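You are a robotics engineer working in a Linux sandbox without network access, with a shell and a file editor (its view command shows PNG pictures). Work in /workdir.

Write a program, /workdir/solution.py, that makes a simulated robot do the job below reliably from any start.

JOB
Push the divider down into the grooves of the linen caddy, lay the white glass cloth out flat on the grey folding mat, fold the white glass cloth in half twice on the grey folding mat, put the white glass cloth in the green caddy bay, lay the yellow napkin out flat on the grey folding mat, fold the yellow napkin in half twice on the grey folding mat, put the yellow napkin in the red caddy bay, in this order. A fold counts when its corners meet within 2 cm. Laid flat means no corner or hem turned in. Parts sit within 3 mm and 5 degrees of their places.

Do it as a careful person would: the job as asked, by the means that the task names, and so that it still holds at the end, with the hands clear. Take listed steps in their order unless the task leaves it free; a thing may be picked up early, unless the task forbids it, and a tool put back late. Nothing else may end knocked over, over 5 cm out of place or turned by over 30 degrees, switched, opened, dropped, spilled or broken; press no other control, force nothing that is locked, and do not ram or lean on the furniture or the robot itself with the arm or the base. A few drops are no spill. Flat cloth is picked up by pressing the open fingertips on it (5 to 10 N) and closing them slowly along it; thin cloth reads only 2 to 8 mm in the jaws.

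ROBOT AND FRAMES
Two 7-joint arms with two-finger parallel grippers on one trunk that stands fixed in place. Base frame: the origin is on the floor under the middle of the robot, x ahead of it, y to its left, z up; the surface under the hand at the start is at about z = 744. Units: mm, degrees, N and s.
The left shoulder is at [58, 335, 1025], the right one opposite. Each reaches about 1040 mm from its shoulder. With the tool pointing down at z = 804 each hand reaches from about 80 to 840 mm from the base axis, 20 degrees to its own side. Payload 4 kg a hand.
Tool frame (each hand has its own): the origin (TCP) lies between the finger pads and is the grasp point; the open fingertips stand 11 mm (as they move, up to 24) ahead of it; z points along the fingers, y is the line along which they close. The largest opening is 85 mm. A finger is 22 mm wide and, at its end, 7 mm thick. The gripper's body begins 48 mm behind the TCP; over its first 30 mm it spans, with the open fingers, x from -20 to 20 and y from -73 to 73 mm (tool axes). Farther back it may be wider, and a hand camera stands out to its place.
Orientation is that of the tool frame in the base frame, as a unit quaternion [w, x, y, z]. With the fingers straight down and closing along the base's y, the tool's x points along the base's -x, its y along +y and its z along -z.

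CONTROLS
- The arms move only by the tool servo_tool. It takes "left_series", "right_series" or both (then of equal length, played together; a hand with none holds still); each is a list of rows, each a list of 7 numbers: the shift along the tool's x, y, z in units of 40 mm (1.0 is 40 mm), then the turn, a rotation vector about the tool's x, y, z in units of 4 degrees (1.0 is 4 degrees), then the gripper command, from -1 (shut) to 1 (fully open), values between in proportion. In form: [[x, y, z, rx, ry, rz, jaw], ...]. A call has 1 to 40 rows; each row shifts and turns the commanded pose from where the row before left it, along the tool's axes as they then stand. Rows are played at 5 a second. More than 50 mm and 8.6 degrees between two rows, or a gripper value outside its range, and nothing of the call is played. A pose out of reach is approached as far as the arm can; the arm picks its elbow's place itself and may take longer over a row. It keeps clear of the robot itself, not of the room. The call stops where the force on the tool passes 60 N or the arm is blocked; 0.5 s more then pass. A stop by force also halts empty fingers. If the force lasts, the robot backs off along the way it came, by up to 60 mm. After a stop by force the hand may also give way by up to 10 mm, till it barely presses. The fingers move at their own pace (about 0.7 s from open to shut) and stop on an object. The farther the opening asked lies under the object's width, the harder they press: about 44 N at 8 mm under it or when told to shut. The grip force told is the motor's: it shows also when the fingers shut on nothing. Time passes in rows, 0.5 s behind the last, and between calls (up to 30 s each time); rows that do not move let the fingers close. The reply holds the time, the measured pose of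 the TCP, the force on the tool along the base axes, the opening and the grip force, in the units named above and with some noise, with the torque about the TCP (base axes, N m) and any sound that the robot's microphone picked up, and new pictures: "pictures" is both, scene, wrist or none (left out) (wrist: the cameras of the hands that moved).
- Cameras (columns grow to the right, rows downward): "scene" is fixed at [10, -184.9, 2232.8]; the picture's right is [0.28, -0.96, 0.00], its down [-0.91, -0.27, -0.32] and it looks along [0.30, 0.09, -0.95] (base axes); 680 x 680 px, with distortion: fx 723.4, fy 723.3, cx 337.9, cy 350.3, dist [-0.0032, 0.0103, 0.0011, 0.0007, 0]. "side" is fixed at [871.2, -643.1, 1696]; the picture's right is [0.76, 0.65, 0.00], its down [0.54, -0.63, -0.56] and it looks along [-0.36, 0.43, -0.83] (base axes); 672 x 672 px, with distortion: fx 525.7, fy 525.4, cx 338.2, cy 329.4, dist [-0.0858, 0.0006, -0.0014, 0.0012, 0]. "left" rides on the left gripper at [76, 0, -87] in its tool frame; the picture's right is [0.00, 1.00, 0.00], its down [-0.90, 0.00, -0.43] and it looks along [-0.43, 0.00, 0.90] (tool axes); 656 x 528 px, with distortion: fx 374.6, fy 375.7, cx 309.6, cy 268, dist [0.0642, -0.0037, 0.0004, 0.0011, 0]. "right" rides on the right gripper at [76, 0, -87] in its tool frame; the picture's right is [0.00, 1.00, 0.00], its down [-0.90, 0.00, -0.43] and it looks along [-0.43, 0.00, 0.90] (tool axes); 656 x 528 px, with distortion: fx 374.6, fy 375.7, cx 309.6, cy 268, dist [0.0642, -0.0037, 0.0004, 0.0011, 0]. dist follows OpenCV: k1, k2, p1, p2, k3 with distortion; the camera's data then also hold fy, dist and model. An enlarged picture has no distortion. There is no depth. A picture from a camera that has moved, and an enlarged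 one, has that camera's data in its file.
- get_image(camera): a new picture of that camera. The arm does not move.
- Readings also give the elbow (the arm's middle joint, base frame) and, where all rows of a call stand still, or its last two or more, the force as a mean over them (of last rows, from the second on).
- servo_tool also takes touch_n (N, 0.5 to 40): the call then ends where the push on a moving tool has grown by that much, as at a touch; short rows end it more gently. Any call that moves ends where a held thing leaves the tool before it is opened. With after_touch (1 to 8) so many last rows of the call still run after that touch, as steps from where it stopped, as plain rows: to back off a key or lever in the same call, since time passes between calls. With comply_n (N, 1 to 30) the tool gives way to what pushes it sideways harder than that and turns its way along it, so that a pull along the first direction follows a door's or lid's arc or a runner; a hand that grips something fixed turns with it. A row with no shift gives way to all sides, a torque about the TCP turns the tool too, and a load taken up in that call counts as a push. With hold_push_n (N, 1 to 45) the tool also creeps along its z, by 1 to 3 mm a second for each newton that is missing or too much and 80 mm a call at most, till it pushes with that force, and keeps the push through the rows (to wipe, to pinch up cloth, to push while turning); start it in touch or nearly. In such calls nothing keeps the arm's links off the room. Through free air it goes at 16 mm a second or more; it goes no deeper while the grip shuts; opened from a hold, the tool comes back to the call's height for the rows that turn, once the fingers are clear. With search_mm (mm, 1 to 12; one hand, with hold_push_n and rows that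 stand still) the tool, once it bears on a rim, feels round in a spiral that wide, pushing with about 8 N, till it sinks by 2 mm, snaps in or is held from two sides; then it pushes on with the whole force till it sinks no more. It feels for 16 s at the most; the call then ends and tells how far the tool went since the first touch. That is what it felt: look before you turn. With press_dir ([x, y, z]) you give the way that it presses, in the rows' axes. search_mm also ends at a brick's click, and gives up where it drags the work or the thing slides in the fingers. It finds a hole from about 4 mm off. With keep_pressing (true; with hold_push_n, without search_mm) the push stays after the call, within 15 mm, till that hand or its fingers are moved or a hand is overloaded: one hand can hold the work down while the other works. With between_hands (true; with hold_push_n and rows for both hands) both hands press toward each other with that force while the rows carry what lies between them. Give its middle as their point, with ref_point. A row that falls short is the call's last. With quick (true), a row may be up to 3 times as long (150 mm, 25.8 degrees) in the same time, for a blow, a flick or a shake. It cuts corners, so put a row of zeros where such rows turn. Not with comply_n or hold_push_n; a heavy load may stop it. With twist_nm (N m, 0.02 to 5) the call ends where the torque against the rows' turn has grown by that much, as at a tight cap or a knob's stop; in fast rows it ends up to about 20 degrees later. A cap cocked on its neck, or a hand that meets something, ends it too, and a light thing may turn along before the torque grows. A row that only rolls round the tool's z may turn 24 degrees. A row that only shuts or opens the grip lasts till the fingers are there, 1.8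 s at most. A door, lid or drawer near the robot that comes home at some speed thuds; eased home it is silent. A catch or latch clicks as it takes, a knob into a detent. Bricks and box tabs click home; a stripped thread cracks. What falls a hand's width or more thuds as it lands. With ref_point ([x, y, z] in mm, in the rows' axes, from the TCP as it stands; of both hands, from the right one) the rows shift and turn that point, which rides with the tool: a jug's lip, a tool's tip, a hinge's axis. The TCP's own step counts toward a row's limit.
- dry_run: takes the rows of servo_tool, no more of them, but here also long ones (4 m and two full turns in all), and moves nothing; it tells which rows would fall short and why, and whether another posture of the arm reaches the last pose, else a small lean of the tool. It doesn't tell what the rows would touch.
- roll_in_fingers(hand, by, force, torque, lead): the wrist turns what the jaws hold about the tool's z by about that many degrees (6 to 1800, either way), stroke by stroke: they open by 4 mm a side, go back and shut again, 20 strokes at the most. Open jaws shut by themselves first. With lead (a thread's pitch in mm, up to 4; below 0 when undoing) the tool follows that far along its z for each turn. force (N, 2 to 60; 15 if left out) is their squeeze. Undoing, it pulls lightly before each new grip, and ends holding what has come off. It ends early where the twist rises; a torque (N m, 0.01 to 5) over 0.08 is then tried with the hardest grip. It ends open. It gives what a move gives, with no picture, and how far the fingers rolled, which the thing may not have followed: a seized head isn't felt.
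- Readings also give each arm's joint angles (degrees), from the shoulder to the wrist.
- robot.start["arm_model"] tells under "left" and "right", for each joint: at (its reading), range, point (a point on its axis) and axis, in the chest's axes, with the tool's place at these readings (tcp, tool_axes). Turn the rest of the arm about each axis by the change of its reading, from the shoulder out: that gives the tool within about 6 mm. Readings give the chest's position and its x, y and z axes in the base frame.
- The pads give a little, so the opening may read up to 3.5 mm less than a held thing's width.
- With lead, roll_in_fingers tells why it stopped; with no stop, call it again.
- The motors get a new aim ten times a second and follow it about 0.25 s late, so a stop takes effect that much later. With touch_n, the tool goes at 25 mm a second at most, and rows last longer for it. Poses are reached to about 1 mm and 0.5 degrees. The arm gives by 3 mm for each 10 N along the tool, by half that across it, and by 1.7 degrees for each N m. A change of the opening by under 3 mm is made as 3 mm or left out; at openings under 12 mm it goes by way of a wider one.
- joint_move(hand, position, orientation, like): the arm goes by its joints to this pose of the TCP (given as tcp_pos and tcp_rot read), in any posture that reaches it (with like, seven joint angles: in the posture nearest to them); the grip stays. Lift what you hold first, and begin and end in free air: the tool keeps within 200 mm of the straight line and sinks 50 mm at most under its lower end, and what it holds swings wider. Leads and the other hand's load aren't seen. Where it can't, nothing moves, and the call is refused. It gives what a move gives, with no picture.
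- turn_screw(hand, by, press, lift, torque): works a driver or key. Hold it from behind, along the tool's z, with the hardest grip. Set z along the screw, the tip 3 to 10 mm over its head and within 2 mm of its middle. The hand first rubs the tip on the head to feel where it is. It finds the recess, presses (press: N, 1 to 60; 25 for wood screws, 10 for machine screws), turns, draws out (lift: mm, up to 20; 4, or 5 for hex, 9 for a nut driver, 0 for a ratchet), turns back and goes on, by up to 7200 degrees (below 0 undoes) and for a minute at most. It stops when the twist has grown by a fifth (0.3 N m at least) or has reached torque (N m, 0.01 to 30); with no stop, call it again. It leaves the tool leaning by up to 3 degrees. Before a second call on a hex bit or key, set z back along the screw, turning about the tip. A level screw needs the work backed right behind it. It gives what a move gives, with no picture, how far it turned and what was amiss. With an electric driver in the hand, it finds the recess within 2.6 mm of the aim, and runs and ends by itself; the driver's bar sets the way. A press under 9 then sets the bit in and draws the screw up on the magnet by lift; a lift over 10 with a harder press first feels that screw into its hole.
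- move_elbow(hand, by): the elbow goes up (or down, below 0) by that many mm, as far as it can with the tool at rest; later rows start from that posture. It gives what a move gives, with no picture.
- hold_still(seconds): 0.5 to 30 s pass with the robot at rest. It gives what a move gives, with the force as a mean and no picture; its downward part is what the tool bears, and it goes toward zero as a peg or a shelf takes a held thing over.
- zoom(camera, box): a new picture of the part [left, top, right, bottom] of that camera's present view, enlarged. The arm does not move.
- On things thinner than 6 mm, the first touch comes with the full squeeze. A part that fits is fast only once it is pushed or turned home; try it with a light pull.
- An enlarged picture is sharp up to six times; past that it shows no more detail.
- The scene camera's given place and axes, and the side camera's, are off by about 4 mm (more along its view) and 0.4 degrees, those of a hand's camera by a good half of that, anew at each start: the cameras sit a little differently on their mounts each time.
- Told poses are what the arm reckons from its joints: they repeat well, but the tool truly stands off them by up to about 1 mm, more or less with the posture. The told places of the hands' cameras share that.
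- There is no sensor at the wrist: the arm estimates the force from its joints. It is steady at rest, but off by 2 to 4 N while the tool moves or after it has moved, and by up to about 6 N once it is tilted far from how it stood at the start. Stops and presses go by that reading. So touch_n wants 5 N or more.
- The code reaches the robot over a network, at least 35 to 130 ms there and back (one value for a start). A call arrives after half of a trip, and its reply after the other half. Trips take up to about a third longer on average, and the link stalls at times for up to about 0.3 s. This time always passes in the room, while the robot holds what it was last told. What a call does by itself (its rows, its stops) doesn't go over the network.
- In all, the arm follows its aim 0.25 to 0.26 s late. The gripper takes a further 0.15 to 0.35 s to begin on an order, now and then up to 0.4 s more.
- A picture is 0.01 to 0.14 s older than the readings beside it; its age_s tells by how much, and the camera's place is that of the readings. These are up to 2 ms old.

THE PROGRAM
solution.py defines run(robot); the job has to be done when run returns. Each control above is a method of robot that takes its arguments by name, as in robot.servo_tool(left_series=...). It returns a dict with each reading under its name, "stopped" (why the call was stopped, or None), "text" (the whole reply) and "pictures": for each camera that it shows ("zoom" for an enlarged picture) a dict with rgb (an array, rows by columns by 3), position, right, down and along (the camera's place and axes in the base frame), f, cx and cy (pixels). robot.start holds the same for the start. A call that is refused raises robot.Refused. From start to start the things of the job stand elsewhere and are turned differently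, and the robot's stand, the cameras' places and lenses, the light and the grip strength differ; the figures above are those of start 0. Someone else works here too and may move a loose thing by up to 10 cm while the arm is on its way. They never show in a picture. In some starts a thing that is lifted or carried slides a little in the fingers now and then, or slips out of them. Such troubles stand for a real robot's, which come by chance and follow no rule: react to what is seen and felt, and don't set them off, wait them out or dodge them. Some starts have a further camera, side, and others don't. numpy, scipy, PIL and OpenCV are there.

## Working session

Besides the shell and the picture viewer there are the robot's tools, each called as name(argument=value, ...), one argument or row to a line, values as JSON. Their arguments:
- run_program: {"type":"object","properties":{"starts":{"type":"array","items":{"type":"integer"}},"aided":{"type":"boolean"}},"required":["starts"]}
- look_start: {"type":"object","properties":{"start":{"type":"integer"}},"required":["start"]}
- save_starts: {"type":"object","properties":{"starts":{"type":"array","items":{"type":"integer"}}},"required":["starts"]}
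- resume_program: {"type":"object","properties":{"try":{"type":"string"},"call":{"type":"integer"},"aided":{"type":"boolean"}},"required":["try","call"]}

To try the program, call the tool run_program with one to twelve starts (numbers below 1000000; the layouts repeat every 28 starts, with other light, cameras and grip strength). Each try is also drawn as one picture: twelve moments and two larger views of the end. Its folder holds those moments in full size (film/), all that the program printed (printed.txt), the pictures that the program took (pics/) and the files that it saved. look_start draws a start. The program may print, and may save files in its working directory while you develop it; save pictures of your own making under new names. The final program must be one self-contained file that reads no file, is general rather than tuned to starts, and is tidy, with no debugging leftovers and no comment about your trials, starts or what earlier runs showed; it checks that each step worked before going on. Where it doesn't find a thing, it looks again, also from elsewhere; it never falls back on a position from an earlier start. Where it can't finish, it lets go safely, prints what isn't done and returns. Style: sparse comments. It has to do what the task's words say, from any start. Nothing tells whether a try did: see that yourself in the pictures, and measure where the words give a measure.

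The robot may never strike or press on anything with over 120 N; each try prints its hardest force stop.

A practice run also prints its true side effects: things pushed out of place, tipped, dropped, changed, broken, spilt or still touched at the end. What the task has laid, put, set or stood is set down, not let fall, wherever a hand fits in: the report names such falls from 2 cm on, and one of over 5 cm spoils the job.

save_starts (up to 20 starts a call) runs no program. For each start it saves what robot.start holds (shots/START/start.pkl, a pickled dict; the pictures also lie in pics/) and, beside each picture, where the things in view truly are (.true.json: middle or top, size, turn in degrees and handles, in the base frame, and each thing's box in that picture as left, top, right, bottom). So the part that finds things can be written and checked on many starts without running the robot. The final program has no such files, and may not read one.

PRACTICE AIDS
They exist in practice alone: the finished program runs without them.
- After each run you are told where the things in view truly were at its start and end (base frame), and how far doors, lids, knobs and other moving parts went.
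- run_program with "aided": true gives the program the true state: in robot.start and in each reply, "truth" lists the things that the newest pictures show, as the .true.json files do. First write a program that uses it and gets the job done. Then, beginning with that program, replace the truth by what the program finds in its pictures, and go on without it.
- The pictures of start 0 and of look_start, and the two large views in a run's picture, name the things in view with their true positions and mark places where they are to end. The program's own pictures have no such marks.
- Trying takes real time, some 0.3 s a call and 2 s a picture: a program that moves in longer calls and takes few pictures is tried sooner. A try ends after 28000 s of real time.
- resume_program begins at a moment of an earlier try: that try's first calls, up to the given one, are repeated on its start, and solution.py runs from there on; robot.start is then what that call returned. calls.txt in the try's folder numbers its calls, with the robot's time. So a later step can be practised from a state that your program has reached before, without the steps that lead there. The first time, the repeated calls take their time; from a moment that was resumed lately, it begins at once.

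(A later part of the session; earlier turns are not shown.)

```bash
cd /workdir && cat src/main.py && cat src/motion.py && cat dev/mk.sh dev/dbg.py dev/e53.py
```

```text
def run(robot):
    room = Room(robot)
    steps = [("the divider", lambda: (room.get_bearings(), Divider(room).fit())),
             ("the white glass cloth", lambda: Cloth(room, "white", 280, 360, "green").stow()),
             ("the yellow napkin", lambda: Cloth(room, "yellow", 302, 299, "red").stow())]
    try:
        while steps:
            steps[0][1]()
            del steps[0]
    except (Trouble, robot.Refused) as trouble:
        print(f"Stopped: {trouble}. Not done: {', '.join(name for name, _ in steps)}.")
    room.withdraw()
import contextlib
import itertools
import math

import cv2
import numpy as np
from scipy import interpolate, ndimage, optimize
from scipy.spatial.transform import Rotation

HANDS = ("left", "right")
SIDE = {"left": 1.0, "right": -1.0}
X, Y, UP = np.eye(3)
TIP = 24.0
SHUT, EMPTY, OPEN = 0.0, 0.8, 85.0
CAMERA = np.array([76.0, 0.0, -87.0])

TABLE, MAT_TOP, CADDY_FLOOR, CADDY_RIM = 740.0, 744.0, 747.0, 782.0
MAT_SIZE, CADDY_HALF = np.array([350, 430]), np.array([203, 118])
BAY_OFFSET, FLOOR_GAP, FLOOR_HALF = 100.0, 13.1, 101.1
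DIVIDER_FOOT, DIVIDER_HALF, DIVIDER_HEIGHT = 746.0, 108.5, 70.0
DIVIDER_OUTLINE = np.array([[-108.5, 0, 0], [108.5, 0, 0], [108.5, 0, 42], [41, 0, 70], [-41, 0, 70], [-108.5, 0, 42]])
RIM_SAMPLES = np.array([12, 5, 6, 6, 6, 5])


class Trouble(Exception):
    pass


class Slip(Exception):
    pass


class Misfold(Exception):
    pass


def norm(v):
    return float(np.linalg.norm(v))


def unit(v):
    return np.asarray(v, float) / max(norm(v), 1e-9)


def at(p, z):
    return np.array([p[0], p[1], z], float)


def flat(v):
    return at(v, 0.0)


def left_of(v):
    return np.cross(UP, v)


def heading(v):
    return math.degrees(math.atan2(v[1], v[0]))


def toward(degrees):
    return np.array([math.cos(math.radians(degrees)), math.sin(math.radians(degrees)), 0.0])


def outward(v):
    """The sense of a line that points ahead or to the left."""
    return v if v @ toward(50) > 0 else -v


def turned(axis, degrees):
    return Rotation.from_rotvec(unit(axis) * math.radians(degrees)).as_matrix()


def upright(yaw):
    """Fingers down; at yaw 180 they close along y with the camera on the far side."""
    return turned(UP, yaw) @ np.diag([-1.0, 1.0, -1.0])


def leaned(frame, way, degrees):
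    """The frame with its wrist tipped toward a level direction."""
    return turned(np.cross(UP, way), degrees) @ frame


def split(frame, h):
    """Lean (a rotation vector) and yaw, in the span that this arm's last joint covers."""
    back = -frame[:, 2]
    lean = unit(np.cross(UP, back)) * math.acos(np.clip(back[2], -1, 1))
    level = Rotation.from_rotvec(-lean).as_matrix() @ frame
    seam = -SIDE[h] * 30
    return lean, (heading(-level[:, 0]) - seam) % 360 + seam


def blend(a, b, t, h):
    (lean_a, yaw_a), (lean_b, yaw_b) = split(a, h), split(b, h)
    lean = Rotation.from_rotvec(lean_a + (lean_b - lean_a) * t).as_matrix()
    return lean @ upright(yaw_a + (yaw_b - yaw_a) * t)


def angle_between(a, b):
    return math.degrees(Rotation.from_matrix(a.T @ b).magnitude())


def closing_along(way, near_yaw=180.0):
    return upright((heading(way) - near_yaw) % 180 - 90 + near_yaw)


def tips_ahead(opening):
    return TIP - 13 * (opening / OPEN) ** 2.5


class Arms:
    def __init__(self, robot):
        self.robot = robot
        self.now = dict(robot.start)
        self.opening = {h: 85.0 for h in HANDS}
        chest = np.array(robot.start["chest position"], float)
        self.shoulder, self.span, self.hand_length = {}, {}, {}
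        for h in HANDS:
            model = robot.start["arm_model"][h]
            points = np.array(model["point"], float)
            self.shoulder[h] = chest + points[1]
            self.span[h] = norm(points[3] - points[1]) + norm(points[5] - points[3])
            self.hand_length[h] = norm(model["tcp"] - points[5])

    def call(self, control, **arguments):
        reply = getattr(self.robot, control)(**arguments)
        self.now.update(reply)
        return reply

    def place(self, h):
        return np.array(self.now[h + "_tcp_pos"], float)

    def frame(self, h):
        w, x, y, z = self.now[h + "_tcp_rot"]
        return Rotation.from_quat([x, y, z, w]).as_matrix()

    def tip(self, h):
        return self.place(h) + TIP * self.frame(h)[:, 2]

    def width(self, h):
        return self.now[h + "_width"]

    def force(self, h):
        return np.array(self.now[h + "_ft_force"], float)

    def spare_reach(self, h, place, frame):
        wrist = place - self.hand_length[h] * frame[:, 2]
        return self.span[h] - 12 - norm(wrist - self.shoulder[h])

    def out_of_reach(self, h, place, frame, margin):
        """By how much the wrist would be too far from the shoulder, or too near."""
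        spare = self.spare_reach(h, place, frame)
        return max(0, margin - spare, margin + spare - self.span[h] + 262)

    def rows(self, h, poses):
        p, f = self.place(h), self.frame(h)
        rows = []
        for q, g, opening in poses:
            turn = Rotation.from_matrix(f.T @ g).as_rotvec(degrees=True)
            rows.append([*map(float, f.T @ (q - p) / 40), *map(float, turn / 4), opening / 42.5 - 1])
            p, f = q, g
        return rows

    def follow(self, paths, step=40.0, turn=7.0, **options):
        """Plays lists of (place, frame, opening), equally long for both hands, cut into rows."""
        last = {h: (self.place(h), self.frame(h)) for h in paths}
        poses = {h: [] for h in paths}
        for i in range(len(next(iter(paths.values())))):
            count = 1
            for h, path in paths.items():
                (p, f), (q, g, _) = last[h], path[i]
                swing = sum(angle_between(blend(f, g, t, h), blend(f, g, t + 0.5, h)) for t in (0, 0.5))
                count = max(count, math.ceil(norm(q - p) / step), math.ceil(swing / turn))
            for h, path in paths.items():
                (p, f), (q, g, opening) = last[h], path[i]
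                poses[h] += [(p + (q - p) * k / count, blend(f, g, k / count, h), opening)
                             for k in range(1, count + 1)]
                last[h] = q, g
        total = len(next(iter(poses.values())))
        for i in range(0, total, 40):
            series = {h + "_series": self.rows(h, poses[h][i:i + 40]) for h in poses}
            reply = self.call("servo_tool", **series, **options)
            for h in poses:
                self.opening[h] = poses[h][i:i + 40][-1][2]
            if reply["stopped"]:
                break
        return reply

    def pose(self, h, place=None, frame=None, opening=None):
        return (self.place(h) if place is None else np.asarray(place, float),
                self.frame(h) if frame is None else frame,
                self.opening[h] if opening is None else float(opening))

    def move(self, goals, **options):
        return self.follow({h: [self.pose(h, *goal)] for h, goal in goals.items()}, **options)

    def shift(self, hands, by, **options):
        return self.move({h: (self.place(h) + by,) for h in hands}, **options)

    def grip(self, hands, opening):
        return self.move({h: (None, None, opening) for h in hands})

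    def drawn_in(self, h, place, frame):
        """The place, or the nearest on the level way to the shoulder that the arm reaches."""
        back = unit(flat(self.shoulder[h] - place))
        while self.spare_reach(h, place, frame) < 3 and norm(flat(place - self.shoulder[h])) > 200:
            place = place + back * 5
        return place

    def travel(self, goals, height=870.0, **options):
        """Up, across and down, to (place, frame, opening) of each hand."""
        paths = {}
        for h, goal in goals.items():
            ends = self.pose(h), self.pose(h, *goal)
            paths[h] = [(self.drawn_in(h, at(p, max(p[2], height)), f), f, w) for p, f, w in ends] + [ends[1]]
        return self.follow(paths, **options)

    def press(self, hands, push, rows=4):
        return self.follow({h: [self.pose(h)] * rows for h in hands}, hold_push_n=push)

    def drag(self, h, point, by, push=8.0, step=4.0, frame=None):
        """Presses the shut fingertips on a point and draws them along one leg or several."""
        frame = self.reaching(h, point, closing_along(by) if frame is None else frame)
        self.travel({h: (point + UP * 30 - TIP * frame[:, 2], frame, SHUT)}, 830)
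        self.shift([h], -UP * 27)
        self.press([h], push, 5)
        for leg in np.reshape(by, (-1, 3)):
            self.shift([h], leg, step=step, hold_push_n=push)
        self.shift([h], UP * 35)

    def pinch(self, spots, push=8.0):
        """Presses the open fingertips on cloth and shuts them slowly; a spot is (start, end, frame, opening)."""
        def pose(h, done=0.0, lift=0.0):
            start, end, frame, opening = spots[h]
            width = min(opening + (13 - opening) * done, widest[h])
            return start + (end - start) * (1 - width / opening) + lift - tips_ahead(width) * frame[:, 2], frame, width

        middle, widest = np.mean([spot[0] for spot in spots.values()], 0), dict.fromkeys(spots, OPEN)
        self.travel({h: pose(h, 0, UP * 28 + unit(flat(spots[h][0] - middle)) * 15) for h in spots}, 830)
        self.follow({h: [pose(h, 0, UP * 22), pose(h, 0, UP * 3)] for h in spots})
        self.press(spots, push)
        sunk = {h: self.place(h) - pose(h)[0] for h in spots}
        for _ in range(4):
            paths = {h: [pose(h, done / 5, sunk[h]) for done in range(1, 6)] for h in spots}
            if not self.follow(paths, hold_push_n=push)["stopped"]:
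                break
            log('  stopped', grips(self))
            widest = {h: max(13, self.width(h)) for h in spots}
            self.opening.update(widest)
            self.press(spots, push)
        if push > 10:
            self.press(spots, 4, 3)
        self.grip(spots, SHUT)
        log('  shut', grips(self))
        for _ in range(2):
            if weak := [h for h in spots if self.now[h + "_finger_force"] < 15]:
                self.move({h: (None, None, min(4, self.width(h) + 2)) for h in weak})
                self.grip(weak, SHUT)
        log('  pinch', grips(self))

    def take(self, spots, push=8.0, thickest=OPEN):
        """Pinches; a hand that gets a bunch tries again, one that gets nothing tries farther in."""
        middle = np.mean([spot[1] for spot in spots.values()], 0)
        for tries_left in (2, 1, 0):
            self.pinch(spots, push)
            shifts = {h: unit(flat(middle - spots[h][0])) * 4 * (self.width(h) < EMPTY)
                      for h in spots if not EMPTY <= self.width(h) < thickest}
            if not shifts or not tries_left:
                return
            spots = {h: (spots[h][0] + by, spots[h][1] + by, *spots[h][2:]) for h, by in shifts.items()}
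            log('  RETAKE', list(spots))
            self.spread(spots, 46)

    def spread(self, hands, opening, outward=0.0):
        """Opens the fingers while they press, which smooths the pinched cloth out again."""
        self.press(hands, 8)
        widths = *range(14, opening, 8), opening, opening
        self.follow({h: [self.pose(h, self.place(h) + SIDE[h] * Y * w * outward, None, w) for w in widths]
                     for h in hands}, hold_push_n=8)
        self.shift(hands, UP * 35)

    def reaching(self, h, tip, frame):
        """The frame, leaned toward or away from the shoulder as far as it takes to reach the point."""
        inward = unit(flat(self.shoulder[h] - tip))
        for lean in sorted(range(-24, 40, 2), key=abs):
            leaning = leaned(frame, inward, lean)
            if not self.out_of_reach(h, tip - TIP * leaning[:, 2], leaning, 3):
                return leaning
        return frame

    def unwind(self, h, place):
        """Goes by the joints to the place, elbow up and fingers down."""
        x, y, z, w = Rotation.from_matrix(upright(180)).as_quat()
        self.call("joint_move", hand=h, position=[float(v) for v in place],
                  orientation=[float(v) for v in (w, x, y, z)], like=[-25, 15, -30, 95, 8, 72, -10])


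class Pair:
    """Both hands with cloth between them, moved as one."""

    def __init__(self, arms, lean=0.0):
        self.arms = arms
        left, right = (flat(arms.tip(h)) for h in HANDS)
        self.middle, self.line, self.gap = (left + right) / 2, unit(left - right), norm(left - right)
        self.frames = {h: leaned(arms.frame(h), left_of(self.line), -lean) for h in HANDS}

    def poses(self, middle, line, lean=0.0, opening=SHUT):
        """The wrists lean about their line as asked, and farther where the reach takes it."""
        turn = turned(UP, heading(line) - heading(self.line))
        tips = {h: middle + SIDE[h] * line * self.gap / 2 for h in HANDS}
        for lean in np.arange(lean, 45):
            frames = {h: leaned(turn @ self.frames[h], left_of(line), lean) for h in HANDS}
            poses = {h: (tips[h] - TIP * frames[h][:, 2], frames[h], opening) for h in HANDS}
            if min(self.arms.spare_reach(h, *poses[h][:2]) for h in HANDS) > 3:
                break
        return poses

    def follow(self, stations, **options):
        poses = [self.poses(*station) for station in stations]
        reply = self.arms.follow({h: [pose[h] for pose in poses] for h in HANDS}, **options)
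        return not reply["stopped"] and self.holds()

    def holds(self):
        return min(self.arms.width(h) for h in HANDS) >= EMPTY

    def carry(self, stations, **options):
        """Follows the stations; if the cloth slips from a hand, the other lays it down."""
        if not self.follow(stations, **options):
            tips = [self.arms.tip(h) for h in HANDS]
            self.follow([(at(np.mean(tips, 0), 752), unit(flat(tips[0] - tips[1])))], step=15)
            self.arms.grip(HANDS, 40)
            self.arms.shift(HANDS, UP * 50)
            raise Slip
#!/bin/bash
cd /workdir; cat src/motion.py src/sight.py src/room.py dev/dbg.py src/divider.py src/cloth.py dev/$1.py > solution.py; python3 -m pyflakes solution.py 2>/dev/null | grep -v "imported but\|redefin"; python3 -c "import solution"

import os, re, time
T0 = time.time()
def log(*a):
    with open('log.txt', 'a') as f: print('[%d]' % (time.time() - T0), *a, file=f)
def I(v): return np.round(np.array(v, float)).astype(int).tolist()
def startno():
    return int(re.search(r'start(\d+)', os.getcwd()).group(1))
SEEN = {}
def thing(b, name):
    for t in b.now.get('truth', []): SEEN[t['name']] = t
    for n, t in SEEN.items():
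        if name in n: return t
def corners(b, name): return np.array(thing(b, name)['own_corners'])
def state(b, name, tag=''):
    t = thing(b, name); log(tag, I(t['own_corners']), t['top_z'], t['lies_open'], 't', b.now['clock'])
def grips(b): return [(b.width(h), b.now[h + '_finger_force']) for h in HANDS]
def variant():
    import fcntl, json
    with open('/workdir/dev/queue.txt', 'r+') as f:
        fcntl.flock(f, fcntl.LOCK_EX); L = f.read().splitlines(); f.seek(0); f.truncate(); f.write('\n'.join(L[1:]))
    log('VARIANT', L[0]); return eval('dict(' + L[0] + ')')
def resumed(robot):
    if 'arm_model' not in robot.start:
        import pickle; s = pickle.load(open('/workdir/shots/0/start.pkl', 'rb'))
        for k in ('arm_model', 'chest position'): robot.start.setdefault(k, s[k])
    return Arms(robot)
def peek(b, p, half=170, cam='side'):
    import json
    if cam not in b.robot.start['pictures']: cam = 'scene'
    v = View(b.robot.start['pictures'][cam])
    c = v.pixels(np.array(p, float)); r = half * v.f[0] / norm(p - v.eye)
    b.call('zoom', camera=cam, box=[int(max(0, c[0] - r)), int(max(0, c[1] - r)), int(min(670, c[0] + r)), int(min(670, c[1] + r))])
def aim(b, h, target, way, dist=260, down=40):
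    # point the wrist camera at target from direction `way` (level, from target to camera)
    d = -(unit(way) * math.cos(math.radians(down)) + UP * math.sin(math.radians(down)))
    right = unit(np.cross(d, UP)); dn = np.cross(d, right)
    cam = np.array([[0, 1, 0], [-.9, 0, -.43], [-.43, 0, .9]]); cam /= np.linalg.norm(cam, axis=1)[:, None]
    F = np.array([right, dn, d]).T @ cam
    u, _, vt = np.linalg.svd(F); F = u @ vt
    return (np.array(target) - d * dist - F @ np.array([76, 0, -87.]), F, 85)
_call = Arms.call
def _logged(self, control, **k):
    r = _call(self, control, **k)
    s = r.get('stopped'); snd = re.findall(r'[^\n]*(?:sound|thud|click)[^\n]*', r['text'])
    if (s and 'as was asked' not in s) or snd: log('  !!', r.get('clock'), (s or '')[:110], snd)
    return r
Arms.call = _logged
NOTES = []
def note(c, tag, *extra):
    import pickle
    t = thing(c.arms, c.colour)
    if t is None: return
    C = np.array(t['own_corners']); way = getattr(c, 'way', None); d = dict(tag=tag, colour=c.colour, C=C, way=way, mat=c.mat, t=dict(t))
    spread = max(norm(p - q) for p in C for q in C)
    if tag == 'see':
        v, o = extra; d.update(view=dict(picture={k: v.picture[k] for k in v.picture}, mount=c.eyes.mount['left' if v.grey is c.eyes.grey['left'] else 'right'], grey=v.grey), points=o.points.astype(np.float32), near=c.near)
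    elif extra: d['extra'] = extra
    if spread < 90 and way is not None:
        G = (C - C.mean(0)) @ np.array([-way, -left_of(way)]).T
        log(c.colour, tag, 'a', I(G[:, 0]), 'b', I(G[:, 1]), 'SPREAD', round(spread), 'at', I(C.mean(0) - c.mat), t['top_z'], t['lies_open'], 't', round(c.arms.now['clock']))
    elif norm(C[0] - C[3]) < 70:
        v = unit(flat(C[1] + C[2] - C[0] - C[3])); M = np.array([np.cross(UP, v), v]).T
        log(c.colour, tag, 'gapL', I((C[3] - C[0]) @ M), 'gapR', I((C[2] - C[1]) @ M), 'len', round(norm(C[0] - C[1])), round(norm(C[2] - C[3])), I(C[2:] - c.mat), t['top_z'], t['lies_open'], 't', round(c.arms.now['clock']),
            [I((p - C.mean(0)) @ M) for p in extra] if tag == 'spots' else '')
    else:
        e = ''
        if tag == 'see' and len(o.points) > 99:
            E = o.corners(o.axis(X)); e = [I((min(E, key=lambda q: norm(q - p)) - p)[:2]) for p in C], o.whole
        log(c.colour, tag, I(C - c.mat), t['top_z'], t['lies_open'], 'err', e, 't', round(c.arms.now['clock']))
    NOTES.append(d); pickle.dump(d, open('note%03d.pkl' % len(NOTES), 'wb'))

_follow = Arms.follow
def _flogged(self, paths, *a, **k):
    r = _follow(self, paths, *a, **k)
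    if not r['stopped'] and not {'hold_push_n', 'comply_n', 'touch_n'} & set(k):
        off = {h: I(self.place(h) - paths[h][-1][0]) for h in paths if norm(self.place(h) - paths[h][-1][0]) > 11}
        if off: log('  SHORT', off, [(I(self.place(h)), I(self.now[h + '_joint angles'])) for h in off], 'REACH' if 'out of reach' in r['text'] else '')
    return r
Arms.follow = _flogged
def sides(C): return [round(norm(C[i] - C[(i + 1) % 4])) for i in range(4)]
def zoom_at(b, p, half=220, cam='side'):
    if cam not in b.robot.start['pictures']: cam = 'scene'
    v = View(b.robot.start['pictures'][cam], np.zeros(6), 1)
    c = v.pixels(np.array(p, float)); r = half * v.f[0] / norm(p - v.eye)
    b.call('zoom', camera=cam, box=[int(max(0, c[0] - r)), int(max(0, c[1] - r)), int(min(670, c[0] + r)), int(min(670, c[1] + r))])

def hang_note(c, way, tag='hang'):
    b = c.arms; C = corners(b, c.colour); m = (b.tip('left') + b.tip('right')) / 2; u = left_of(way)
    log(' ', tag, 's', I((C - m) @ way), 'b', I((C - m) @ -u), 'z', I(C[:, 2] - 745), grips(b))
    zoom_at(b, m - UP * 80, 150)
def stage(c, way, tag):
    C = corners(c.arms, c.colour)
    if tag == 'flat': c.C0 = C; return
    log('  stage', tag, 'in', I((C - c.C0) @ way * (1, -1, -1, 1)), 'b', I((C - c.C0) @ -left_of(way)), I(c.arms.force('left') @ np.c_[left_of(way), UP]), I(c.arms.force('right') @ np.c_[left_of(way), UP]))
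    if tag == 'pinched': zoom_at(c.arms, c.arms.tip('right') + left_of(way) * 50, 110)

def shots(c, tag):
    import pickle
    b = c.arms; v = c.eyes.view('right'); px = v.pixels(c.near); r = 150
    zr = b.robot.zoom(camera='right', box=[int(max(0, px[0] - r)), int(max(0, px[1] - r * .8)), int(min(655, px[0] + r)), int(min(527, px[1] + r * .8))])
    pickle.dump(dict(C=corners(b, c.colour), way=c.way, colour=c.colour, near=c.near, picture=dict(v.picture), zoom=dict(zr['pictures']['zoom']), mount=c.eyes.mount['right'], grey=v.grey), open('close_%s_%s%d.pkl' % (c.colour, tag, b.now['clock']), 'wb'))
STARTS = [0, 2, 5, 7, 8, 9, 10, 11, 13, 15, 22, 24]
_cm = Cloth.corners_meet
def cm(c, left):
    ok = _cm(c, left); now = c.arms.now['clock']
    if c.colour == 'white': return ok or c.folds > 1 or now > 330
    return now > 760
Cloth.corners_meet = cm
_fa = Cloth.fold_along
def fa(c):
    c.folds += 1; k = c.n + c.folds
    if c.colour == 'yellow': c.V.update(soff=(-5, -2, 1)[k % 3], slide=(7, 9)[(c.n // 3 + c.folds) % 2], noff=(0, 15)[c.n % 2])
    log('VARIANT', c.colour, {k: c.V[k] for k in ('soff', 'slide', 'noff') if k in c.V})
    _fa(c)
Cloth.fold_along = fa
_lay = Cloth.lay
def lay(c):
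    if c.arms.now['clock'] > 900: raise Trouble('time')
    c.lays = 0; _lay(c)
Cloth.lay = lay
_lf = Cloth.lies_flat
def lf(c):
    c.lays += 1
    if _lf(c): return True
    if c.arms.now['clock'] > 930: raise Trouble('time')
Cloth.lies_flat = lf
def run(robot):
    room = Room(robot); room.get_bearings(); n = STARTS.index(startno() % 28)
    for k, args in enumerate((('white', 280, 360, 'green'), ('yellow', 302, 299, 'red'))):
        c = Cloth(room, *args); c.n = n; c.folds = 0; c.attempts = 9
        c.V = dict(width=8, area=1.03, slide=5, late=10, noff=(0, 15)[n // 2 % 2]) if k == 0 else dict(width=5, area=.99, eoff=-3.5)
        try: c.stow()
        except (Trouble, robot.Refused) as t: log('TROUBLE', repr(t)); room.withdraw()
    room.withdraw()
```

```bash
cd /workdir && cat src/sight.py src/room.py
```

```text
class View:
    """One wrist picture with its camera model and its colours relative to the mat's grey."""

    def __init__(self, picture, mount, grey):
        axes = np.array([picture["right"], picture["down"], picture["along"]], float)
        self.picture = picture
        self.eye = np.array(picture["position"], float) + mount[:3] @ axes
        self.axes = Rotation.from_rotvec(mount[3:], degrees=True).as_matrix() @ axes
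        self.f = np.array([picture["f"], picture.get("fy", picture["f"])], float)
        self.centre = np.array([picture["cx"], picture["cy"]], float)
        self.dist = np.array(picture.get("dist", [0] * 5), float)
        self.grey = grey
        self.rgb = cv2.GaussianBlur(np.asarray(picture["rgb"], np.float32), (0, 0), 0.7) + 2

    def slopes(self, points):
        q = (np.asarray(points, float) - self.eye) @ self.axes.T
        return np.clip(q[..., :2] / np.maximum(q[..., 2:], 1e-3), -1.5, 1.5)

    def pixels(self, points):
        x, y = np.moveaxis(self.slopes(points), -1, 0)
        k1, k2, p1, p2, k3 = self.dist
        r = x * x + y * y
        gain = 1 + r * (k1 + r * (k2 + r * k3))
        u = x * gain + 2 * p1 * x * y + p2 * (r + 2 * x * x)
        v = y * gain + 2 * p2 * x * y + p1 * (r + 2 * y * y)
        return np.stack([u, v], -1) * self.f + self.centre

    def shows(self, points):
        x, y = np.moveaxis(self.slopes(points), -1, 0)
        p = self.pixels(points)
        size = np.array(self.rgb.shape[1::-1])
        fingers = (y > 0.11) & (abs(x) > 0.28) | (y > 0.58)
        return np.all((p > 1) & (p < size - 2), -1) & ~fingers

    def colours(self, points):
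        return self.sample(self.pixels(points))

    def sample(self, pixels):
        u, v = np.moveaxis(pixels.astype(np.float32), -1, 0)
        return cv2.remap(self.rgb, u, v, cv2.INTER_LINEAR, borderMode=cv2.BORDER_REPLICATE) / self.grey


class Patch:
    """What one or more views show at an array of points, sorted into materials."""

    def __init__(self, views, points):
        self.points = points
        self.rgb = np.ones(points.shape)
        self.seen = np.zeros(points.shape[:2], bool)
        for view in views:
            fresh = view.shows(points) & ~self.seen
            self.rgb[fresh] = view.colours(points)[fresh]
            self.seen |= fresh
        self.logs = np.log(self.rgb)
        r, g, b = np.moveaxis(self.logs, -1, 0)
        red, blue, self.warmth = r - g, b - g, r - b
        self.pallor = self.warmth + 0.12 * g
        kinds = {
            "mat": (self.pallor < 0.15) & (g > -1.2),
            "white": (self.pallor >= 0.15) & (self.warmth < 0.37) & (red > -0.15) & (g > -0.3),
            "yellow": (blue < -0.72) & (red > 0) & (red < 0.45) & (g > -0.5),
            "green": red < -0.25,
            "red": (red > 0.8) & (blue > -0.45),
            "wood": (self.warmth > 0.37) & (blue > -0.7) & (red > 0) & (red < 0.5),
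            "any": True,
        }
        self.mask = {kind: mask & self.seen for kind, mask in kinds.items()}

    def share(self, kind, size):
        """Mean over a box: 1 where the material shows, -1 where another does, 0 where nothing is seen."""
        step = norm(self.points[1, 0] - self.points[0, 0])
        return ndimage.uniform_filter(2.0 * self.mask[kind] - self.seen, np.round(np.divide(size, step)), mode="constant")

    def blob(self, kind, among=True):
        mask = ndimage.binary_opening(self.mask[kind] & among, np.ones((3, 3)))
        labels, count = ndimage.label(mask)
        if not count:
            return mask
        return ndimage.binary_fill_holes(labels == 1 + np.argmax(np.bincount(labels.ravel())[1:]))


def grid(middle, half, z, step, way=X):
    """Points on a level; rows advance along way, columns to its left."""
    s, t = (np.arange(-h, h + step / 2, step) for h in half)
    return at(middle, z) + s[:, None, None] * way + t[None, :, None] * left_of(way)


def best_pose(views, around, half, z, step, angles, score):
    """The score, place and direction at which score(patch) peaks."""
    found = []
    for angle in angles:
        patch = Patch(views, grid(around, (half, half), z, step, toward(angle)))
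        scores = score(patch)
        best = np.unravel_index(np.argmax(scores), scores.shape)
        found.append((scores[best], patch.points[best], toward(angle)))
    return max(found, key=lambda entry: entry[0])


def edge_points(view, middle, out, half, inner, outer, weights, reach=9.0):
    """Points where material inner gives way to outer, near a line that faces out."""
    step = 0.25
    along = np.arange(-half, half + 1, 2.0)
    across = np.arange(-reach - 4, reach + 4, step)
    patch = Patch([view], middle + along[:, None, None] * left_of(out) + across[None, :, None] * out)
    slope = ndimage.gaussian_filter(patch.rgb @ weights, (1.5, 3), order=(0, 1))
    found = []
    for i in range(2, len(along) - 2, 3):
        j = 16 + int(np.argmax(slope[i, 16:-16]))
        if patch.mask[inner][i, j - 12] and (patch.mask[outer] & ~patch.mask[inner])[i, j + 12]:
            found.append(patch.points[i, j])
    return np.array(found).reshape(-1, 3)


def robust(residuals, start):
    return optimize.least_squares(residuals, start, loss="soft_l1", f_scale=0.4).x


class Eyes:
    def __init__(self, arms):
        self.arms = arms
        self.mount = {h: np.zeros(6) for h in HANDS}
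        self.grey = {h: np.ones(3) for h in HANDS}

    def view(self, h, picture=None):
        return View(picture or self.arms.now["pictures"][h], self.mount[h], self.grey[h])

    def vantage(self, h, point, height, yaw=180.0, opening=OPEN):
        """A pose whose camera looks straight down on the point, or as near as the arm gets."""
        frame = leaned(upright(yaw), toward(yaw), 25)
        return self.arms.drawn_in(h, at(point, MAT_TOP + height) - frame @ CAMERA, frame), frame, opening

    def look(self, h, *how):
        self.arms.travel({h: self.vantage(h, *how)}, pictures="wrist")
        return self.view(h)

    def overview(self, h, point, height):
        """Looks with the point in the middle of the part of the picture that the fingers leave clear."""
        for back in range(0, 400, 10):
            frame = leaned(upright(180), -X, 10 + math.degrees(math.atan2(back, height)))
            place = at(point - X * back, MAT_TOP + height) - frame @ CAMERA
            if self.arms.spare_reach(h, place, frame) > 10:
                break
        self.arms.travel({h: (place, frame, OPEN)}, pictures="wrist")
        return self.view(h)

    def survey(self, middle=(560.0, 0.0)):
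        self.arms.travel({h: self.vantage(h, at(middle, 0) + SIDE[h] * 330 * Y, 600) for h in HANDS},
                         pictures="wrist")
        return [self.view(h) for h in HANDS]

    def balance(self):
        """Takes the bluest part of the table's middle, the mat, as each camera's grey."""
        for h in HANDS:
            self.grey[h] = np.ones(3)
            patch = Patch([self.view(h)], grid((580, -80), (190, 280), MAT_TOP, 4))
            warmth = ndimage.uniform_filter(patch.warmth, 5)[patch.seen]
            self.grey[h] = np.median(patch.rgb[patch.seen][warmth < np.percentile(warmth, 20)], 0)
        return [self.view(h) for h in HANDS]

    def find_mat(self, views):
        patch = Patch(views[::-1], grid((560, -60), (380, 560), MAT_TOP, 4))
        score = ndimage.uniform_filter(patch.mask["mat"] * 1.0 - patch.mask["wood"], MAT_SIZE // 4, mode="constant")
        best = np.unravel_index(np.argmax(score), score.shape)
        return patch.points[best] if score[best] > 0.5 else None

    def table_edge(self, views, mat):
        patch = Patch(views[::-1], grid(mat - X * 240 - Y * 60, (64, 120), TABLE, 2))
        wood = (patch.mask["wood"] & (patch.logs[..., 1] > -0.3)).sum(1) > patch.seen.sum(1) / 2
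        return patch.points[len(wood) - 3 - np.argmin(wood[-4::-1]), 0, 0]

    def calibrate(self, h, mat, pictures):
        """Fits a camera's mount to the mat's edges; several pictures give the mat's place too."""
        sides = [(sign * axis, MAT_SIZE[i] / 2, MAT_SIZE[1 - i] / 2) for i, axis in enumerate((X, Y)) for sign in (1, -1)]
        marks = []
        for picture in pictures:
            view = self.view(h, picture)
            for out, distance, half in sides:
                points = edge_points(view, mat + out * distance, out, half - 12, "mat", "wood", (1, 0, -1), 14)
                if len(points) > 20:
                    marks.append((picture, np.c_[view.slopes(points), np.ones(len(points))], out, distance))
        if len(marks) < 2 * len(pictures):
            return None

        def residuals(p):
            parts = [p[3:6] / 4, p[6:] / (0.4, 0.4, 0.02), (p[:3] - start[:3]) * (20 if len(pictures) == 1 else 0)]
            for picture, slopes, out, distance in marks:
                view = View(picture, p[3:], None)
                rays = slopes @ view.axes
                points = view.eye + rays * (MAT_TOP - view.eye[2]) / rays[:, 2:]
                parts.append(((points - at(p, 0)) @ turned(UP, p[2]) @ out - distance) * (2 / len(rays)) ** 0.5)
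            return np.concatenate(parts)

        start = np.r_[mat[:2], np.zeros(7)]
        fit = robust(residuals, start)
        self.mount[h] = fit[3:]
        return at(fit, MAT_TOP)


class Outline:
    """The largest piece of one cloth's colour, as points on a level."""

    def __init__(self, patch, kind, among=True):
        blob = patch.blob(kind, among)
        self.points = patch.points[blob]
        self.cell = norm(patch.points[1, 0] - patch.points[0, 0]) ** 2
        self.area = len(self.points) * self.cell
        self.whole = blob.any() and ndimage.binary_erosion(patch.seen, iterations=2)[blob].mean() > 0.999

    def middle(self):
        return self.points.mean(0)

    def axis(self, near):
        """The direction of the sides that run most nearly along near."""
        angle = cv2.minAreaRect(self.points[:, :2].astype(np.float32))[2]
        return max((toward(angle + 90 * k) for k in range(4)), key=lambda way: way @ near)

    def corners(self, way):
        """Near left, near right, far right and far left, looking along way."""
        diagonals = [s * way + t * left_of(way) for s, t in ((-1, 1), (-1, -1), (1, -1), (1, 1))]
        return np.array([self.points[np.argsort(self.points @ d)[-3:]].mean(0) + d for d in diagonals])

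    def corner_angle(self, corner):
        return 360 * self.cell * np.sum(np.linalg.norm(self.points - corner, axis=1) < 20) / (math.pi * 20 ** 2)

    def edge(self, point, way, half):
        """Where a band through the point leaves the cloth."""
        offsets = self.points - point
        return point + way * np.percentile(offsets[abs(offsets @ left_of(way)) < half] @ way, 99.7)


class Caddy:
    """Its middle, the line of its grooves and the way from its middle to the green bay."""

    def __init__(self, middle, to_green):
        self.middle = at(middle, CADDY_FLOOR)
        self.to_green = unit(flat(to_green))
        self.line = outward(left_of(self.to_green))

    def bay(self, colour):
        return self.middle + self.to_green * BAY_OFFSET * (1 if colour == "green" else -1)

    def off_walls(self, points):
        offsets = abs((points - self.middle) @ np.c_[self.to_green, self.line]) - CADDY_HALF + 4
        return abs(offsets.max(-1))

    @classmethod
    def spot(cls, views, around, filled=False):
        def score(patch):
            patch.mask["green"] |= patch.mask["white"] & filled
            green, red = (patch.share(colour, (174, 2 * FLOOR_HALF)) for colour in ("green", "red"))
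            return np.roll(green, -20, 0) + np.roll(red, 20, 0)

        share, middle, to_green = best_pose(views, around, 380, CADDY_FLOOR, BAY_OFFSET / 20, range(0, 360, 4), score)
        return cls(middle, to_green) if share > 0.7 else None

    def refined(self, view):
        """Fits the pose to the borders of the two coloured floors."""
        fit = self
        for reach in (12.0, 3.0):
            marks = []
            for colour, sign, weights in (("green", 1, (1, -1, 0)), ("red", -1, (-0.3, 1, 0))):
                inward = -sign * fit.to_green
                sides = [(fit.middle - inward * FLOOR_GAP, inward, 90, -FLOOR_GAP)]
                sides += [(fit.bay(colour) + s * fit.line * FLOOR_HALF, s * fit.line, 65, FLOOR_HALF) for s in (1, -1)]
                for middle, out, half, distance in sides:
                    marks.append((edge_points(view, middle, out, half, colour, "any", weights, reach), out, distance))
            if min(len(marks[i][0]) + len(marks[i + 3][0]) for i in range(3)) < 8:
                return None
            x, y, turn = robust(lambda p: np.concatenate(
                [(points - at(p, 0)) @ turned(UP, p[2]) @ out - distance for points, out, distance in marks]),
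                np.r_[fit.middle[:2], 0])
            fit = Caddy((x, y), turned(UP, turn) @ fit.to_green)
        return fit


def board_poses(p):
    """Feet and axes (along, across, up) for rows of x, y, lowest z, yaw, pitch and roll."""
    axes = Rotation.from_euler("ZYX", p[:, 3:], degrees=True).as_matrix()
    corners = DIVIDER_OUTLINE @ axes.transpose(0, 2, 1)
    feet = p[:, :3] - axes[:, :, 2] * (DIVIDER_HEIGHT / 2, DIVIDER_HEIGHT / 2, 0)
    feet[:, 2] += 4 * abs(axes[:, 2, 1]) - corners[..., 2].min(1)
    return feet, axes


def board_fit(view, feet, axes, gap):
    """For each pose, how well the divider's outline runs between dark brown and something else."""
    corners = feet[:, None] + DIVIDER_OUTLINE @ axes.transpose(0, 2, 1)
    start = view.pixels(corners)
    sides = np.roll(start, -1, 1) - start
    out = sides[..., ::-1] * (1, -1)
    out *= np.sign((out * start).sum((1, 2), keepdims=True)) / (np.linalg.norm(out, axis=-1, keepdims=True) + 1e-6)
    thickness = abs(((view.pixels(corners + 4 * axes[:, None, :, 1]) - start) * out).sum(-1, keepdims=True))
    side, t = np.divmod(np.cumsum(np.repeat(1 / RIM_SAMPLES, RIM_SAMPLES)) - 0.03, 1)
    side = side.astype(int)
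    rim = (start + out * thickness)[:, side] + sides[:, side] * t[:, None]
    outer = np.log(view.sample(rim + out[:, side] * gap))
    inner = np.log(view.sample(rim - out[:, side] * np.minimum(gap, thickness[:, side] + 2)))
    r, g, b = np.moveaxis(inner, -1, 0)
    brown = np.minimum.reduce([r - g - 0.08, 0.85 - r + g, g - b - 0.02, 0.4 - g]).clip(0, 0.1) * 10
    return (brown * np.tanh(1.5 * np.linalg.norm(outer - inner, axis=-1))).mean(1)


def locate_divider(views, caddy, around, reach, standing, seed=0):
    """Score, foot and axes of the divider, however it stands or lies."""
    def misfit(p, gap):
        feet, axes = board_poses(p.T)
        in_wall = np.all([caddy.off_walls(feet + axes[:, :, 0] * along) < 14 for along in (-45, 45)], 0)
        behind = (feet[:, 0] > caddy.middle[0] + 185) & (abs(feet[:, 1] - caddy.middle[1]) < 220)
        return 0.5 * (in_wall | behind) - np.mean([board_fit(view, feet, axes, gap) for view in views], 0)

    def search(bounds, gap, size, rounds):
        return optimize.differential_evolution(misfit, bounds, (gap,), "rand1bin", rounds, size, tol=0, polish=False,
                                               recombination=0.9, mutation=(0.2, 0.6), seed=seed, vectorized=True,
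                                               updating="deferred")

    def polish(p):
        slack = np.array([7, 7, 3, 4, 8, 10]) * (1, 1, p[4] != 0, 1, p[4] != 0, p[5] != 0)
        return search(np.c_[p - slack, p + slack], 1.5, 25, 80)

    place = [(c - reach, c + reach) for c in around[:2]]
    kinds = [[(745, 745), (0, 180), (0, 0), (0, 0)]]
    if not standing:
        kinds += [[(739, 749), (0, 180), (-22, 22), (0, 0)]]
        kinds += [[(739, 749), (yaw, yaw + 180), (-22, 22), (60, 120)] for yaw in (0, 180)]
    fit = min((polish(search(place + kind, 4, 70, 150).x) for kind in kinds), key=lambda fit: fit.fun)
    feet, axes = board_poses(fit.x[None])
    return -fit.fun, feet[0], axes[0]


class Room:
    """The robot with what it knows of the mat and the caddy."""

    def __init__(self, robot):
        self.arms = Arms(robot)
        self.eyes = Eyes(self.arms)
        self.mat = self.caddy = self.edge = None

    def get_bearings(self):
        for h in HANDS:
            self.arms.unwind(h, (430, SIDE[h] * 330, 1020))
        for middle in ((560, 0), (480, -100), (620, 100)):
            self.eyes.survey(middle)
            views = self.eyes.balance()
            mat = self.eyes.find_mat(views)
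            if mat is None:
                continue
            self.caddy = self.caddy or Caddy.spot(views[::-1], mat - 400 * Y)
            pictures = [self.eyes.look("right", mat + toward(yaw) * 50, 400, yaw).picture for yaw in (90, 180, 270)]
            self.mat = self.eyes.calibrate("right", mat, pictures)
            if self.mat is not None and self.caddy:
                self.edge = self.eyes.table_edge(views, self.mat)
                self.park("right")
                self.eyes.calibrate("left", self.mat, [self.eyes.overview("left", self.mat + Y * 120, 560).picture])
                self.park("left")
                return
        raise Trouble("the mat or the caddy can't be found")

    def find_caddy(self, aside=0.0, opening=OPEN, filled=False):
        """Measures the caddy anew with the right hand's camera."""
        for height in (330, 330, 520, 330):
            point = self.caddy.middle - self.caddy.line * 70 + self.caddy.to_green * aside
            view = self.eyes.look("right", point, height, heading(self.caddy.line) + 180, opening)
            rough = Caddy.spot([view], self.caddy.middle, filled)
            fit = rough and rough.refined(view)
            log('caddy', height, rough and I(rough.middle), fit and (I(fit.middle), round(heading(fit.line))), thing(self.arms, 'linen') and thing(self.arms, 'linen')['centre'])
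            import pickle; pickle.dump((dict(view.picture), self.eyes.mount['right'], view.grey, self.caddy.middle, thing(self.arms, 'linen')), open('caddy%d.pkl' % self.arms.now['clock'], 'wb'))
            self.caddy = fit or rough or self.caddy
            if (fit or filled and rough) and height < 400:
                return self.caddy
        raise Trouble("the caddy can't be found")

    def park(self, h):
        place = np.array([430, self.mat[1] + SIDE[h] * 400, 980])
        if norm(self.arms.place(h) - place) > 10:
            self.arms.travel({h: (place, upright(180), OPEN)})
            if max(abs(self.arms.now[h + "_joint angles"][i]) for i in (2, 4)) > 50:
                log('unwind', h, I(self.arms.now[h + "_joint angles"]))
                self.arms.unwind(h, place)

    def withdraw(self):
        """Sets down what the hands still hold, opens them and lifts them clear."""
        arms = self.arms
        for h in HANDS:
            with contextlib.suppress(arms.robot.Refused):
                if arms.opening[h] == SHUT and arms.width(h) >= EMPTY:
                    arms.move({h: (at(arms.place(h), TABLE + TIP),)}, step=10, touch_n=6)
                arms.grip([h], OPEN)
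                arms.move({h: (at(arms.place(h), max(arms.place(h)[2], 930)),)})
```

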